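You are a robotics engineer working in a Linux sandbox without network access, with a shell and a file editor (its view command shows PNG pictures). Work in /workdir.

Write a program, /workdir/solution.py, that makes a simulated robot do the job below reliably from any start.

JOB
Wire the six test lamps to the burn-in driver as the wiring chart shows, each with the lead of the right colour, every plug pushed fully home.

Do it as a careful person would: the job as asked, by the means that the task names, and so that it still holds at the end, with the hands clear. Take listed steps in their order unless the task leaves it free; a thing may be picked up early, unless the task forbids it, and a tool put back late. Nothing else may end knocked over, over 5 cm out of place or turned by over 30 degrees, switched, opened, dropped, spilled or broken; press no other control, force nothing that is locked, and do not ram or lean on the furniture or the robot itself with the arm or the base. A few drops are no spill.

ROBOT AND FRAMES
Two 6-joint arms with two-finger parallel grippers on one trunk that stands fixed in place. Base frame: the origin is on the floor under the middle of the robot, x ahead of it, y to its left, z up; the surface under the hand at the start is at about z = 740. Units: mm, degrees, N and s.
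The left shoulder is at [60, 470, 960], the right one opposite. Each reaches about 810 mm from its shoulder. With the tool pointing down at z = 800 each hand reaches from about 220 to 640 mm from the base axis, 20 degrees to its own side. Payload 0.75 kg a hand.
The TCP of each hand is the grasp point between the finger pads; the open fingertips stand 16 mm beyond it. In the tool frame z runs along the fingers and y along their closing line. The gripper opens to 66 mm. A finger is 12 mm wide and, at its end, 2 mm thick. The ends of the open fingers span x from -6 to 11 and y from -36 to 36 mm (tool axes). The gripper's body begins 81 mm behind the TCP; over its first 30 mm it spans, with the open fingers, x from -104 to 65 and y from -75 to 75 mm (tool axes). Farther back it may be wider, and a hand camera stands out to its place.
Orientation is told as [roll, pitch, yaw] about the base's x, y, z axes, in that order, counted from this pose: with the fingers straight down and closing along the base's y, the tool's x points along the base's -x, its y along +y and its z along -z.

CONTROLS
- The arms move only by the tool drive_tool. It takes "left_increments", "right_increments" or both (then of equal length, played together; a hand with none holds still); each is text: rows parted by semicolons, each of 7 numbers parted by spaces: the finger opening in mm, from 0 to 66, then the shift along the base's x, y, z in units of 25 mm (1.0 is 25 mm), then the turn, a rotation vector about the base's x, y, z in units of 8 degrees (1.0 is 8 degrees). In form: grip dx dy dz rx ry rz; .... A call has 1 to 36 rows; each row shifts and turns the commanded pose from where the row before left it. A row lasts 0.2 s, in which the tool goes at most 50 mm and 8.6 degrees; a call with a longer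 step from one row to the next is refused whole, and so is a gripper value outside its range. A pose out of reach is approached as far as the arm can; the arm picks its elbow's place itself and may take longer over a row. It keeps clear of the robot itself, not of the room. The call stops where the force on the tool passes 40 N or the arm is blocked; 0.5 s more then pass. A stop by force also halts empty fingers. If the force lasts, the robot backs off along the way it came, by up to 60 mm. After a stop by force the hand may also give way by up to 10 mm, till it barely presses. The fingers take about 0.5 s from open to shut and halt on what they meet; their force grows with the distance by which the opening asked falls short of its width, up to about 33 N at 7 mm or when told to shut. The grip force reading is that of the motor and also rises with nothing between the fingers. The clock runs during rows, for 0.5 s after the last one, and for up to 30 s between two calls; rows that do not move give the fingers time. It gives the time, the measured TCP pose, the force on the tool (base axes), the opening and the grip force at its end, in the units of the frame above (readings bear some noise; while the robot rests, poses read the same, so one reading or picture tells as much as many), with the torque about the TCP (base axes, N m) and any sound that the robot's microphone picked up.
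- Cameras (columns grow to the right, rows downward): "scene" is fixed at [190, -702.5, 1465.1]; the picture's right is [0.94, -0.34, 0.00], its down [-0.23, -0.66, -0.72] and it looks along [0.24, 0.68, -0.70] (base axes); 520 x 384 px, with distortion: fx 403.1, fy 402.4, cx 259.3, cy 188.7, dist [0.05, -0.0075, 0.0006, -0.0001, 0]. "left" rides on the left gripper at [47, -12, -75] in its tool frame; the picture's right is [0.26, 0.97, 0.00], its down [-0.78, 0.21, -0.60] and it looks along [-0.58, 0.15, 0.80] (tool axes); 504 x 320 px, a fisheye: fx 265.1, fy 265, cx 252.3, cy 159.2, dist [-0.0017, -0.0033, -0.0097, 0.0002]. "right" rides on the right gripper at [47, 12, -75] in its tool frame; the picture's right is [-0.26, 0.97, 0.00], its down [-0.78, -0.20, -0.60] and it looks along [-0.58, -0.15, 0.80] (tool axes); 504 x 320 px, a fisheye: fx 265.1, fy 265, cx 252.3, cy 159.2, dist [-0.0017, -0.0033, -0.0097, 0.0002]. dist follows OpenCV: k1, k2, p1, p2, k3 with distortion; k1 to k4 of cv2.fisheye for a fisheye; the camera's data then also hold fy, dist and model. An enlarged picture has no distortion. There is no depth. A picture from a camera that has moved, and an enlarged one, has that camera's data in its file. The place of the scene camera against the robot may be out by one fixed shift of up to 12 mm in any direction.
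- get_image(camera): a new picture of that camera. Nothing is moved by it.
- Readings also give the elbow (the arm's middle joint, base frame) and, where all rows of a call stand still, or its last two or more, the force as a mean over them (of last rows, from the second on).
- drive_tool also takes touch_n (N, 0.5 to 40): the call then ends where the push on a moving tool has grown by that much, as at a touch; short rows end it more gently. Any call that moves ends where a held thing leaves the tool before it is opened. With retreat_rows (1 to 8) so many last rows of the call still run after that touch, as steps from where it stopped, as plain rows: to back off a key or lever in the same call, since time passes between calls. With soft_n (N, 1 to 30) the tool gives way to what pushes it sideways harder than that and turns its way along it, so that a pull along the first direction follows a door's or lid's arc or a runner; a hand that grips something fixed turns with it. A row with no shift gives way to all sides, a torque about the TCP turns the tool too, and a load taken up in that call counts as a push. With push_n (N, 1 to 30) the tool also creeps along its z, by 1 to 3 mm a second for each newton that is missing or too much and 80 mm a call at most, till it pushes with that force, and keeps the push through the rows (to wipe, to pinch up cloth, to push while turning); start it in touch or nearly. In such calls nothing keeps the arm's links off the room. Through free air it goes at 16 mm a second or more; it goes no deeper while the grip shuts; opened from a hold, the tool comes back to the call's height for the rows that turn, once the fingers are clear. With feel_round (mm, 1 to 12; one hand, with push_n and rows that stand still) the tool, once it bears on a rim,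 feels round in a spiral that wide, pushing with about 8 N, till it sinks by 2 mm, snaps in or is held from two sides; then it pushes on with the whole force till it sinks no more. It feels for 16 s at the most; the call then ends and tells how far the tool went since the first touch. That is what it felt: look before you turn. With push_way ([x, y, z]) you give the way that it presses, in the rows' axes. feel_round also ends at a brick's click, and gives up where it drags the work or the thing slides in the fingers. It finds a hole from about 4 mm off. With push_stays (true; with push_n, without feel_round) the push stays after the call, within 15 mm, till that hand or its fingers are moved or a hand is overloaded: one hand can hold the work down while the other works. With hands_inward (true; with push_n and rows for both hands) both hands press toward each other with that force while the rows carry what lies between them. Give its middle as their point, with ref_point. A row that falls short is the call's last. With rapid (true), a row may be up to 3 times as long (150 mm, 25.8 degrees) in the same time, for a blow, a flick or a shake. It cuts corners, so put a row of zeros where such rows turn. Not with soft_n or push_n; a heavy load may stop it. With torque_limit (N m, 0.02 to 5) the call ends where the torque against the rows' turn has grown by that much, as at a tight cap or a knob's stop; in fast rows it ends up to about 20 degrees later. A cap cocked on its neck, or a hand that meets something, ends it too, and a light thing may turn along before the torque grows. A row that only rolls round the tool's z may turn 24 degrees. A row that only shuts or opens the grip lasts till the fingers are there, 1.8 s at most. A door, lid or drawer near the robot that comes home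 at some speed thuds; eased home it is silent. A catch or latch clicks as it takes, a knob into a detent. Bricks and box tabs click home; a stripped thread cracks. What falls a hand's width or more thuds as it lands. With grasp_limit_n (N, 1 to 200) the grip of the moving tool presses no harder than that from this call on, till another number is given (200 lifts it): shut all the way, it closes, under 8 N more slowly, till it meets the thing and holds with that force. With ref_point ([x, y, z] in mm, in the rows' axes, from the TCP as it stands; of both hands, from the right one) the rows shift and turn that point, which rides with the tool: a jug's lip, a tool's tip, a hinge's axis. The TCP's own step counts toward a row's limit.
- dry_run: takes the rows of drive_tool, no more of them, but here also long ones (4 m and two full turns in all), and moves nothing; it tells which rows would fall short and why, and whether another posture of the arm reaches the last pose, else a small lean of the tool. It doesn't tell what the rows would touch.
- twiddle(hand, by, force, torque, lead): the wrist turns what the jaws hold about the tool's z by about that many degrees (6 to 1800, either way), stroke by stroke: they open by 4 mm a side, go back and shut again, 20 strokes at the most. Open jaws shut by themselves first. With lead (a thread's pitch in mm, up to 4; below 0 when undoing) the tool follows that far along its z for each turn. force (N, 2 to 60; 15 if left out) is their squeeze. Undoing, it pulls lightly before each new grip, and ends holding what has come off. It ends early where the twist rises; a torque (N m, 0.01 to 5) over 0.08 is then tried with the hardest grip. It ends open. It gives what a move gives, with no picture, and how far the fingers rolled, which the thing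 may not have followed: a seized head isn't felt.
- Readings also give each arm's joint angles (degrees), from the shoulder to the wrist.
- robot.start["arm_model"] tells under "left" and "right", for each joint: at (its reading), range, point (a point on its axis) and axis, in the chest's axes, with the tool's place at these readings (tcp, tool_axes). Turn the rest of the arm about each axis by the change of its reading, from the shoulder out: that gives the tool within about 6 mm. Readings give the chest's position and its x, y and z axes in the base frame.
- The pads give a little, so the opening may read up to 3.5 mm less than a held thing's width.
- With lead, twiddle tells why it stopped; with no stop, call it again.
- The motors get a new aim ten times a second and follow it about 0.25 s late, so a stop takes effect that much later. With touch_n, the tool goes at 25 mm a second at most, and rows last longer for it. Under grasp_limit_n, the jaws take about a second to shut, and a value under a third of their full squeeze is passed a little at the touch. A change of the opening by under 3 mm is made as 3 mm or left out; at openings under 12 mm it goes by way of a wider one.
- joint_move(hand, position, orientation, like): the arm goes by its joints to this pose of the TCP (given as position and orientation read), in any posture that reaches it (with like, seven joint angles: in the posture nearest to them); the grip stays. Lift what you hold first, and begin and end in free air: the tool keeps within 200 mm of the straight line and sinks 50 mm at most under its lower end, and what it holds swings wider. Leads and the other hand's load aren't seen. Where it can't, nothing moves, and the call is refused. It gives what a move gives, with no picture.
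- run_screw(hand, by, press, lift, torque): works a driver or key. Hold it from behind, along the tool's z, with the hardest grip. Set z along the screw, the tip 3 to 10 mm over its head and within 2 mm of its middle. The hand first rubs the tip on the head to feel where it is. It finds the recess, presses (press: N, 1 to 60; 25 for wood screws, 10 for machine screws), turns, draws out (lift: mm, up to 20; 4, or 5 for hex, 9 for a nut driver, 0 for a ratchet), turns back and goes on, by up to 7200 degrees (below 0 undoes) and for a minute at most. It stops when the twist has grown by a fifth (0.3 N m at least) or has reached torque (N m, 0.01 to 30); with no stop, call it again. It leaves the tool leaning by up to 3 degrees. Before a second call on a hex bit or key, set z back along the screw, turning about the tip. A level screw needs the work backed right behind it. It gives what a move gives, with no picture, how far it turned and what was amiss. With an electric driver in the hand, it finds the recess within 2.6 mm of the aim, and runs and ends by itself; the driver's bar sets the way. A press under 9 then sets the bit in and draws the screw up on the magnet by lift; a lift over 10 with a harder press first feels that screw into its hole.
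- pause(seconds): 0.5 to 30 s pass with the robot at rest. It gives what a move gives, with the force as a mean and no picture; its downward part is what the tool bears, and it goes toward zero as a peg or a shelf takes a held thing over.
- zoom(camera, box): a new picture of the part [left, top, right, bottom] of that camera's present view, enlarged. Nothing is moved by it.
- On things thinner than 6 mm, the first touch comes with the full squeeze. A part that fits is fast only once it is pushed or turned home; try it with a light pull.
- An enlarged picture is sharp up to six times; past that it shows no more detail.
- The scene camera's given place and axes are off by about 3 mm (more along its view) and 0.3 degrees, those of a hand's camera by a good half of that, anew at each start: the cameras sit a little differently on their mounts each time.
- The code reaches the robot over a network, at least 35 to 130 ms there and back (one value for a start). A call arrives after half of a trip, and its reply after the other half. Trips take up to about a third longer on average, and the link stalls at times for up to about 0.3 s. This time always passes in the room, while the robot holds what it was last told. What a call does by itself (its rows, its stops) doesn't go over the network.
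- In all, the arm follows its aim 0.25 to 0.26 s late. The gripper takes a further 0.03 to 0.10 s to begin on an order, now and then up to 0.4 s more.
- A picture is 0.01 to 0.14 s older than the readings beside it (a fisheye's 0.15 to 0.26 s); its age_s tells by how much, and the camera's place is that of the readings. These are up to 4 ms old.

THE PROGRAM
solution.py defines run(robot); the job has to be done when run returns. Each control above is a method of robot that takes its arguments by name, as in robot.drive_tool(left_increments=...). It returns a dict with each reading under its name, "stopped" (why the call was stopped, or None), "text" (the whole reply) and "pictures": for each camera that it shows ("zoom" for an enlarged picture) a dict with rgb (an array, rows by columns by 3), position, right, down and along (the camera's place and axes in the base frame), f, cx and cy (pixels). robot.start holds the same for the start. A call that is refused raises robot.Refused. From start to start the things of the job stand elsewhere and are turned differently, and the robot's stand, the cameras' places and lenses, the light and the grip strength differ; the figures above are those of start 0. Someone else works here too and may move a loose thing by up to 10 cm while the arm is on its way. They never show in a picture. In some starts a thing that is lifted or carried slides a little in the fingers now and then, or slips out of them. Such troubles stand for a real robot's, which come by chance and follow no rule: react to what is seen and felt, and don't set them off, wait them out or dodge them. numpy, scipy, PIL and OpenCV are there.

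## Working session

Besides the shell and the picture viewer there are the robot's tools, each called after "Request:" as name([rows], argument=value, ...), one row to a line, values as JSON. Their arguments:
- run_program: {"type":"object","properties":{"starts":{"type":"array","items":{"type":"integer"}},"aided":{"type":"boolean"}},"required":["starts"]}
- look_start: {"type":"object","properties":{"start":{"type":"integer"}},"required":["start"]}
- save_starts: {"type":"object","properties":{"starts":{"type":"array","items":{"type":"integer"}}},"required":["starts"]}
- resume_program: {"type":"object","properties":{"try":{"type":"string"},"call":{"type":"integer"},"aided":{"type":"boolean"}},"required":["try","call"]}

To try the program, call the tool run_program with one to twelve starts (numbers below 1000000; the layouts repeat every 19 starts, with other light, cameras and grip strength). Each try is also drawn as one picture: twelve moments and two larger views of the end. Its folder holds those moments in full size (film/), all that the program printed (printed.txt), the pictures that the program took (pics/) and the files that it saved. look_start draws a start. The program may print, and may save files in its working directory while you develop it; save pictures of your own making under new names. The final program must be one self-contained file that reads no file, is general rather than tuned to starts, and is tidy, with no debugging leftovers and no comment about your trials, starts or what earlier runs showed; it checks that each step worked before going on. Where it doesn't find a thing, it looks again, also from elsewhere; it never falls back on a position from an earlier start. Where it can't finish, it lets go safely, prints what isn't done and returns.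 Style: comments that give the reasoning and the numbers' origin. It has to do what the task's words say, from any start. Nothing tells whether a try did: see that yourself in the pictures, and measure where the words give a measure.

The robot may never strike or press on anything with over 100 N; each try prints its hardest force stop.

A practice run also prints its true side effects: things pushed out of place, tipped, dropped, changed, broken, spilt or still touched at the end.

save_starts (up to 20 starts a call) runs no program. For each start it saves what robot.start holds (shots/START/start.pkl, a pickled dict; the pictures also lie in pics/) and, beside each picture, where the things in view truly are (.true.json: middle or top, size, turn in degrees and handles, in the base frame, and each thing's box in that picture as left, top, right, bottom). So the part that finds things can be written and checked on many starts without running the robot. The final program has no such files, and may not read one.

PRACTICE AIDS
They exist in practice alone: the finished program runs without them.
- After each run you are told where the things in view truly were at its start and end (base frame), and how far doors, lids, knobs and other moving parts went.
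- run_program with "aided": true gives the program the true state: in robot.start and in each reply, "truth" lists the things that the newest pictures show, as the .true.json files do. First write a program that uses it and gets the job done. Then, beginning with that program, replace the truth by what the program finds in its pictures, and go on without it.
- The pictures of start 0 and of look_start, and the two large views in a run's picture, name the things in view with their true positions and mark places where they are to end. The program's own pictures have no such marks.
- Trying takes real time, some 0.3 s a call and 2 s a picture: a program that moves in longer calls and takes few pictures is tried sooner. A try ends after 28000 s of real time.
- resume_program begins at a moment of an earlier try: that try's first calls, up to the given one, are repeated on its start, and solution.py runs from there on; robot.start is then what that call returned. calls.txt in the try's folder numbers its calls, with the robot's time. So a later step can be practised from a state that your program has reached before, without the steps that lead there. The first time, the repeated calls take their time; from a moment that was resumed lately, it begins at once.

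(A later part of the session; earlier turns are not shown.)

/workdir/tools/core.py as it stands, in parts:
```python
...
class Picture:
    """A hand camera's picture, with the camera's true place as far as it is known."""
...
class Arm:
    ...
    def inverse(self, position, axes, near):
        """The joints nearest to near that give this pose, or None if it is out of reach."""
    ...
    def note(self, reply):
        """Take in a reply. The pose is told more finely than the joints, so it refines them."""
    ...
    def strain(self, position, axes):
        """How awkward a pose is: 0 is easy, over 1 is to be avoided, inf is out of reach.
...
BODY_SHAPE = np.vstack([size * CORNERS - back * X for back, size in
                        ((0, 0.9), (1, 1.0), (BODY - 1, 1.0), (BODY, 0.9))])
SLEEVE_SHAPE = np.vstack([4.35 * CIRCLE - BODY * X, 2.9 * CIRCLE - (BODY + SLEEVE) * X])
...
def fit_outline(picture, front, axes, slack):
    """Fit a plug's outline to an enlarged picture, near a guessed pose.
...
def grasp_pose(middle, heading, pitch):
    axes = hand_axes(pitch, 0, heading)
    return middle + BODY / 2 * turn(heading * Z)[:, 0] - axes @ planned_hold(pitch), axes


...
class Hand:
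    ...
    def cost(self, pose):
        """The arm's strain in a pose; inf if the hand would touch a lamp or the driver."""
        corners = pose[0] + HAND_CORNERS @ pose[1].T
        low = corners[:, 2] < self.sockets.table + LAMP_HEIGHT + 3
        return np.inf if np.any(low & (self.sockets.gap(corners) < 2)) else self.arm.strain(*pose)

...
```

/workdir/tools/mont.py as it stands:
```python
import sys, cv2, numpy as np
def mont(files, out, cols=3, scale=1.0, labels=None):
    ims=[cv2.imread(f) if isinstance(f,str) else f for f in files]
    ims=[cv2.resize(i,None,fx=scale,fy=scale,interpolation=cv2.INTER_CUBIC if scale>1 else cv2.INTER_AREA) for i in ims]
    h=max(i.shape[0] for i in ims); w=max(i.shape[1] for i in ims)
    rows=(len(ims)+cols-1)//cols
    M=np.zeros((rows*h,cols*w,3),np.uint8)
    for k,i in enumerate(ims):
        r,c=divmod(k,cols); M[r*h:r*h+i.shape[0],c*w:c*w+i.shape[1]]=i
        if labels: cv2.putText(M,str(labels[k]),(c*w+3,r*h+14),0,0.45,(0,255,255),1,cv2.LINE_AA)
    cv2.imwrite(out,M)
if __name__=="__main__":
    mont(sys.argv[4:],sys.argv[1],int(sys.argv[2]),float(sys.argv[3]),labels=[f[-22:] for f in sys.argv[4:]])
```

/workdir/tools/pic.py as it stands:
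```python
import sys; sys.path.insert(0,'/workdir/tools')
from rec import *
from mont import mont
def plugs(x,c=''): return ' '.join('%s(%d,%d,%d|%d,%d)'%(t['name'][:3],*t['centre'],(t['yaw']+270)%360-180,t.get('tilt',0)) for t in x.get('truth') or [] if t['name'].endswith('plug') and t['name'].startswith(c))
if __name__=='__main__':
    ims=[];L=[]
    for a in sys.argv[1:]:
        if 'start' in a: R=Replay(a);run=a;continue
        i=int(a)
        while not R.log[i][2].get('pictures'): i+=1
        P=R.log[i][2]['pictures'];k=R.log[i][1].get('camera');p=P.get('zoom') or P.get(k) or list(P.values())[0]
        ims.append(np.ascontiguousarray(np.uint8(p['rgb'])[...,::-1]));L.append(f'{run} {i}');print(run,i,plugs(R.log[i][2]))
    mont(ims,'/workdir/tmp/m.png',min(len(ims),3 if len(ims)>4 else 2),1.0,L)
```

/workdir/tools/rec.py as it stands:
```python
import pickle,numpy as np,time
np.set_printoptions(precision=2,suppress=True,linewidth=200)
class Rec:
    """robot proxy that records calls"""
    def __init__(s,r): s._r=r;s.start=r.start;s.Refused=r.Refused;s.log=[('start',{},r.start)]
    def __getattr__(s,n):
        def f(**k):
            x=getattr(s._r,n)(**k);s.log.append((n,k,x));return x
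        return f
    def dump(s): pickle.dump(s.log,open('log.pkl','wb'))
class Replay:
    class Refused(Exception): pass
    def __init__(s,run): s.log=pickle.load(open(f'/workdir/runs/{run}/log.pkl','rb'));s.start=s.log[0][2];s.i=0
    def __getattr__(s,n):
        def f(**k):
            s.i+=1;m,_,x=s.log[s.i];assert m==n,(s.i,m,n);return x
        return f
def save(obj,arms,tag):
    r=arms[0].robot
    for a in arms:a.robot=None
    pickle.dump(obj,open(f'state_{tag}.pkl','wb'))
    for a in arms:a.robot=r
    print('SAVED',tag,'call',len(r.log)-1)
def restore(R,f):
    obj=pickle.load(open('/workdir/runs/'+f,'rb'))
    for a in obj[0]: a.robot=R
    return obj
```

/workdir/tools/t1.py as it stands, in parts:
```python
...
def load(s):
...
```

View /workdir/tmp/m.png

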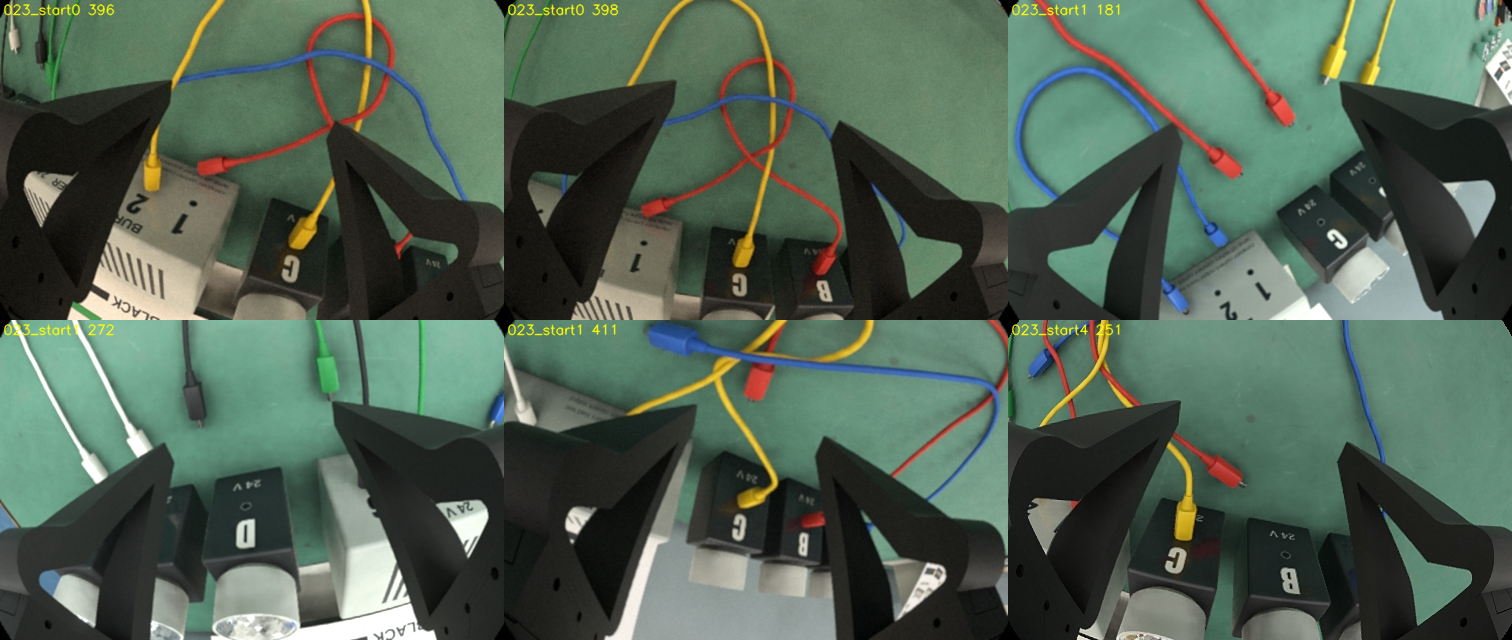

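```bash
cd /workdir && cat > tools/t5.py <<'E'
import sys; sys.path.insert(0,'/workdir/tools')
import core
from core import *
from rec import *
import glob
D=[]
for run in sys.argv[1:]:
    R=Replay(run);K=pickle.load(open(f'runs/{run}/zooms.pkl','rb'))
    arms,job=pickle.load(open(sorted(glob.glob(f'runs/{run}/state_*.pkl'))[0],'rb'));A={a.hand:a for a in arms}
    for k in K:
        kind,i,h,pos,ax,f,axes=k[:7];x=R.log[i][2];a=A[h];a.note(x);z=Picture(a,x['pictures']['zoom']);z.position,z.axes=pos,ax
        T=[t for t in x.get('truth',[]) if t['name'].endswith('plug')]
        t=min(T,key=lambda t:np.linalg.norm(t['centre']-(f-13*axes[:,0])),default=None)
        if t and np.linalg.norm(t['centre']-(f-13*axes[:,0]))>25:t=None
        z.rgb=np.uint8(z.rgb);z.grey=np.uint8(z.grey)
        D.append((run,kind,i,h,z,f,axes,t))
    if run.endswith('4'):
        for m,hd in ((402,-13,750),-60),((459,-19,750),-38),((486,152,750),64),((482,-376,750),-58):
          for H in job.hands:
            for p in (10,20,30,35):
                pose=grasp_pose(np.array(m,float),hd,p);a=H.arm
                toward = pose[0] - a.pivots[0];swing = -a.side * np.degrees(np.arctan2(toward[1], toward[0]))
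                print(m,hd,a.hand,p,'%.1f %.1f'%(H.cost(pose),a.strain(*pose)),a.inverse(*pose,[swing,35,90,0,50,swing]))
        print(a.limits)
pickle.dump(D,open('tmp/zooms.pkl','wb'))
E
python3 tools/t5.py 023_start0 023_start1 023_start4
```

```text
Traceback (most recent call last):
  File "/workdir/tools/t5.py", line 11, in <module>
    kind,i,h,pos,ax,f,axes=k[:7];x=R.log[i][2];a=A[h];a.note(x);z=Picture(a,x['pictures']['zoom']);z.position,z.axes=pos,ax
                                                      ~~~~~~^^^
  File "/workdir/tools/core.py", line 287, in note
    position, orientation, angles, self.opening = (
    ^^^^^^^^^^^^^^^^^^^^^^^^^^^^^^^^^^^^^^^^^^^
  File "/workdir/tools/core.py", line 288, in <genexpr>
    reply[f"{self.hand}_{key}"]
    ~~~~~^^^^^^^^^^^^^^^^^^^^^^
KeyError: 'right_position'
```

```bash
cd /workdir && sed -i "s/a.note(x);z=/a.note(R.log[i-1][2]);z=/" tools/t5.py && python3 tools/t5.py 023_start0 023_start1 023_start4
```

```text
(402, -13, 750) -60 left 10 1.0 1.0 [54.29 54.34 60.98  1.2  54.78 -6.35]
(402, -13, 750) -60 left 20 0.3 0.3 [53.99 49.73 72.22  3.3  38.25 -8.28]
(402, -13, 750) -60 left 30 0.3 0.3 [ 53.61  46.26  82.89   8.79  21.29 -13.78]
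(402, -13, 750) -60 left 35 1.1 1.1 [ 53.41  45.32  87.29  16.77  13.15 -21.8 ]
(402, -13, 750) -60 right 10 inf inf [ 56.99  65.46  38.48  -8.97  80.72 118.73]
(402, -13, 750) -60 right 20 inf inf [ 59.35  73.37  24.12 -17.32  92.48 120.05]
(402, -13, 750) -60 right 30 inf inf None
(402, -13, 750) -60 right 35 inf inf None
(459, -19, 750) -38 left 10 inf inf [51.7  65.9  37.59 -2.55 66.86 14.48]
(459, -19, 750) -38 left 20 1.6 1.6 [52.37 58.35 54.6  -6.57 47.87 17.93]
(459, -19, 750) -38 left 30 0.5 0.5 [ 53.22  53.36  68.02 -15.02  30.41  26.26]
(459, -19, 750) -38 left 35 0.5 0.5 [ 53.64  51.92  73.21 -23.67  22.66  34.91]
(459, -19, 750) -38 right 10 inf inf [ 52.54  71.82  25.61 -10.03  82.76  91.76]
(459, -19, 750) -38 right 20 inf inf [ 55.19  73.41  24.04 -20.03  84.08  95.48]
(459, -19, 750) -38 right 30 inf inf [ 58.18  78.25  17.06 -29.77  88.46  97.94]
(459, -19, 750) -38 right 35 inf inf None
(486, 152, 750) 64 left 10 inf 0.7 [ 41.15  52.53  64.66 -10.54  65.81 109.7 ]
(486, 152, 750) 64 left 20 inf 1.0 [ 43.96  55.13  61.17 -20.05  71.21 115.7 ]
(486, 152, 750) 64 left 30 inf 1.4 [ 47.03  59.17  55.99 -28.44  78.11 120.27]
(486, 152, 750) 64 left 35 inf 1.7 [ 48.42  61.62  52.94 -32.34  81.85 121.83]
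(486, 152, 750) 64 right 10 inf inf None
(486, 152, 750) 64 right 20 inf inf None
(486, 152, 750) 64 right 30 inf inf None
(486, 152, 750) 64 right 35 inf inf None
(482, -376, 750) -58 left 10 inf inf None
(482, -376, 750) -58 left 20 inf inf None
(482, -376, 750) -58 left 30 inf inf None
(482, -376, 750) -58 left 35 inf inf None
(482, -376, 750) -58 right 10 inf 0.0 [ 18.02  33.51 103.4  -14.62  41.6   86.79]
(482, -376, 750) -58 right 20 inf 0.0 [ 21.76  33.95 104.89 -30.37  41.61 102.72]
(482, -376, 750) -58 right 30 inf 0.0 [ 26.11  35.53 105.88 -44.78  44.82 118.29]
(482, -376, 750) -58 right 35 0.0 0.0 [ 28.16  36.81 106.02 -50.89  47.44 125.01]
[[-175. -104.    2. -175. -105. -175.]
 [ 175.   70.  178.  175.  126.  175.]]
```

```bash
cd /workdir && cat > tools/t6.py <<'E'
import sys; sys.path.insert(0,'/workdir/tools')
import core
from core import *
from rec import *
D=pickle.load(open('tmp/zooms.pkl','rb'))
for d in D: d[4].rgb=np.float32(d[4].rgb)
B0,S0=BODY_SHAPE.copy(),SLEEVE_SHAPE.copy()
H=[d for d in D if d[1]=='hold'][::2]
for w,l in ((1,1),(.97,1),(.95,1),(.96,.985)):
    core.BODY_SHAPE=(B0+13*X)*[l,w,w]-13*X;core.SLEEVE_SHAPE=(S0+13*X)*[l,w,w]-13*X
    V=[]
    for run,kind,i,h,z,f,ax,t in H:
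        s,seen,tilt=fit_outline(z,f,ax,2);V.append([h=='left',s,*((seen-f)@ax),tilt,(t or {}).get('tilt',np.nan)])
    V=np.array(V)
    for k in(0,1):
        W=V[V[:,0]==k][:,1:];m=np.nanmedian(W,0);print(w,l,k,m,1.48*np.nanmedian(abs(W-m),0),flush=True)
print(V[:,-2:].T)
E
time python3 tools/t6.py
```

```text
1 1 0 [ 0.72  1.95 -0.69 -1.5   5.22 90.  ] [0.04 0.6  0.22 0.81 1.15 0.  ]
1 1 1 [ 0.81  0.53  1.17 -0.8   2.61 90.  ] [0.1  2.27 0.68 0.9  3.86 0.  ]
0.97 1 0 [ 0.74  0.7  -0.42 -0.48  3.   90.  ] [0.06 0.43 0.3  0.66 1.15 0.  ]
0.97 1 1 [ 0.81 -0.94  1.02  0.56  1.86 90.  ] [0.13 2.18 0.69 0.48 2.75 0.  ]
0.95 1 0 [ 0.75 -0.14 -0.19  0.57  2.28 90.  ] [0.05 1.07 0.27 0.87 2.13 0.  ]
0.95 1 1 [ 0.82 -1.85  0.79  1.16  0.78 90.  ] [0.16 2.04 0.58 0.58 3.29 0.  ]
0.96 0.985 0 [ 0.74 -0.32 -0.22  0.44  3.72 90.  ] [0.06 0.97 0.31 0.57 1.15 0.  ]
0.96 0.985 1 [ 0.81 -1.6   0.88  1.15  1.86 90.  ] [0.15 1.87 0.56 0.7  2.75 0.  ]
[[  3.     6.     3.72   5.22   3.     4.5    2.28   2.28   3.72   3.     3.72   3.     1.5    0.    -9.    -3.    10.5    2.22   3.     6.     1.5   -6.   -18.     2.28   3.72   3.     6.     3.
    3.     6.     6.  ]
 [ 90.    90.    90.    90.    90.    90.      nan  90.      nan  90.    90.    90.    90.    87.    79.    90.    94.    90.    90.    92.    84.    85.    59.    90.    90.      nan  95.    90.
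   90.    90.    91.  ]]
real	0m26.290s
user	0m26.243s
sys	0m0.205s
```

```bash
cd /workdir && sed -i 's/for w,l in (.*):$/for w,l in ((.975,1.02),(.98,1.035),(.99,1.04)):/' tools/t6.py && python3 tools/t6.py; python3 - <<'E'
import sys; sys.path.insert(0,'/workdir/tools')
from pic import *
for run in '023_start0','023_start1','023_start4':
    R=Replay(run);S={}
    for i,(n,k,x) in enumerate(R.log):
        if n in('zoom','get_image'):
          for t in x.get('truth') or []:
            if t['name'].endswith('plug') and t['centre'][0]>508 and t['centre'][2]>775:
                key=t['name'][:3],int(round(t['centre'][1],-1));L=S.setdefault(key,[]);v=int(t['centre'][0])
                if not L or L[-1][1]!=v:L.append((i,v))
    print(run,S)
E
```

```text
0.975 1.02 0 [ 0.75  1.54 -0.5  -1.06  2.28 90.  ] [0.05 0.6  0.26 0.88 1.15 0.  ]
0.975 1.02 1 [ 0.83 -0.1   1.17 -0.07  1.5  90.  ] [0.13 2.01 0.69 0.56 2.22 0.  ]
0.98 1.035 0 [ 0.75  2.05 -0.58 -1.89  2.28 90.  ] [0.05 0.57 0.29 0.65 1.15 0.  ]
0.98 1.035 1 [ 0.85  0.5   1.2  -0.79  0.72 90.  ] [0.11 2.17 0.76 0.78 3.33 0.  ]
0.99 1.04 0 [ 0.75  2.41 -0.69 -2.33  2.28 90.  ] [0.05 0.63 0.23 0.95 1.15 0.  ]
0.99 1.04 1 [ 0.85  1.1   1.39 -1.41  1.14 90.  ] [0.11 2.31 0.69 0.97 2.75 0.  ]
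[[  1.5    6.     1.5    3.     3.     3.72   1.5    0.78   2.28   2.28   2.22   2.28   0.78  -0.72  -9.72   0.78   9.     1.5    2.28   6.    -1.5   -6.72 -15.72   1.5    3.     1.5    5.28   1.5
    1.5    5.28   3.78]
 [ 90.    90.    90.    90.    90.    90.      nan  90.      nan  90.    90.    90.    90.    87.    79.    90.    94.    90.    90.    92.    84.    85.    59.    90.    90.      nan  95.    90.
   90.    90.    91.  ]]
023_start0 {('gre', -110): [(109, 516)], ('blu', -30): [(134, 514), (143, 517)], ('whi', -320): [(212, 516), (253, 515)], ('yel', 10): [(245, 516)], ('red', 220): [(301, 517)], ('yel', 140): [(355, 516)], ('blu', 300): [(396, 517)], ('bla', -150): [(593, 516)]}
023_start1 {('gre', -110): [(105, 517), (460, 516), (489, 517)], ('bla', -150): [(224, 517), (522, 516)], ('blu', 300): [(249, 510)], ('whi', -70): [(347, 516)], ('yel', 140): [(367, 517), (385, 516)], ('yel', 10): [(385, 516)], ('red', 220): [(409, 516)], ('gre', -400): [(489, 514), (498, 517)], ('blu', -20): [(576, 512)], ('bla', -240): [(581, 516)]}
023_start4 {('red', 50): [(128, 516)], ('yel', 140): [(146, 516)], ('blu', 300): [(185, 510)], ('yel', 10): [(251, 517), (403, 516)], ('gre', -400): [(352, 516)], ('gre', -110): [(390, 517), (547, 516)], ('bla', -150): [(466, 510)], ('whi', -70): [(547, 515)], ('whi', -320): [(627, 517)]}
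```

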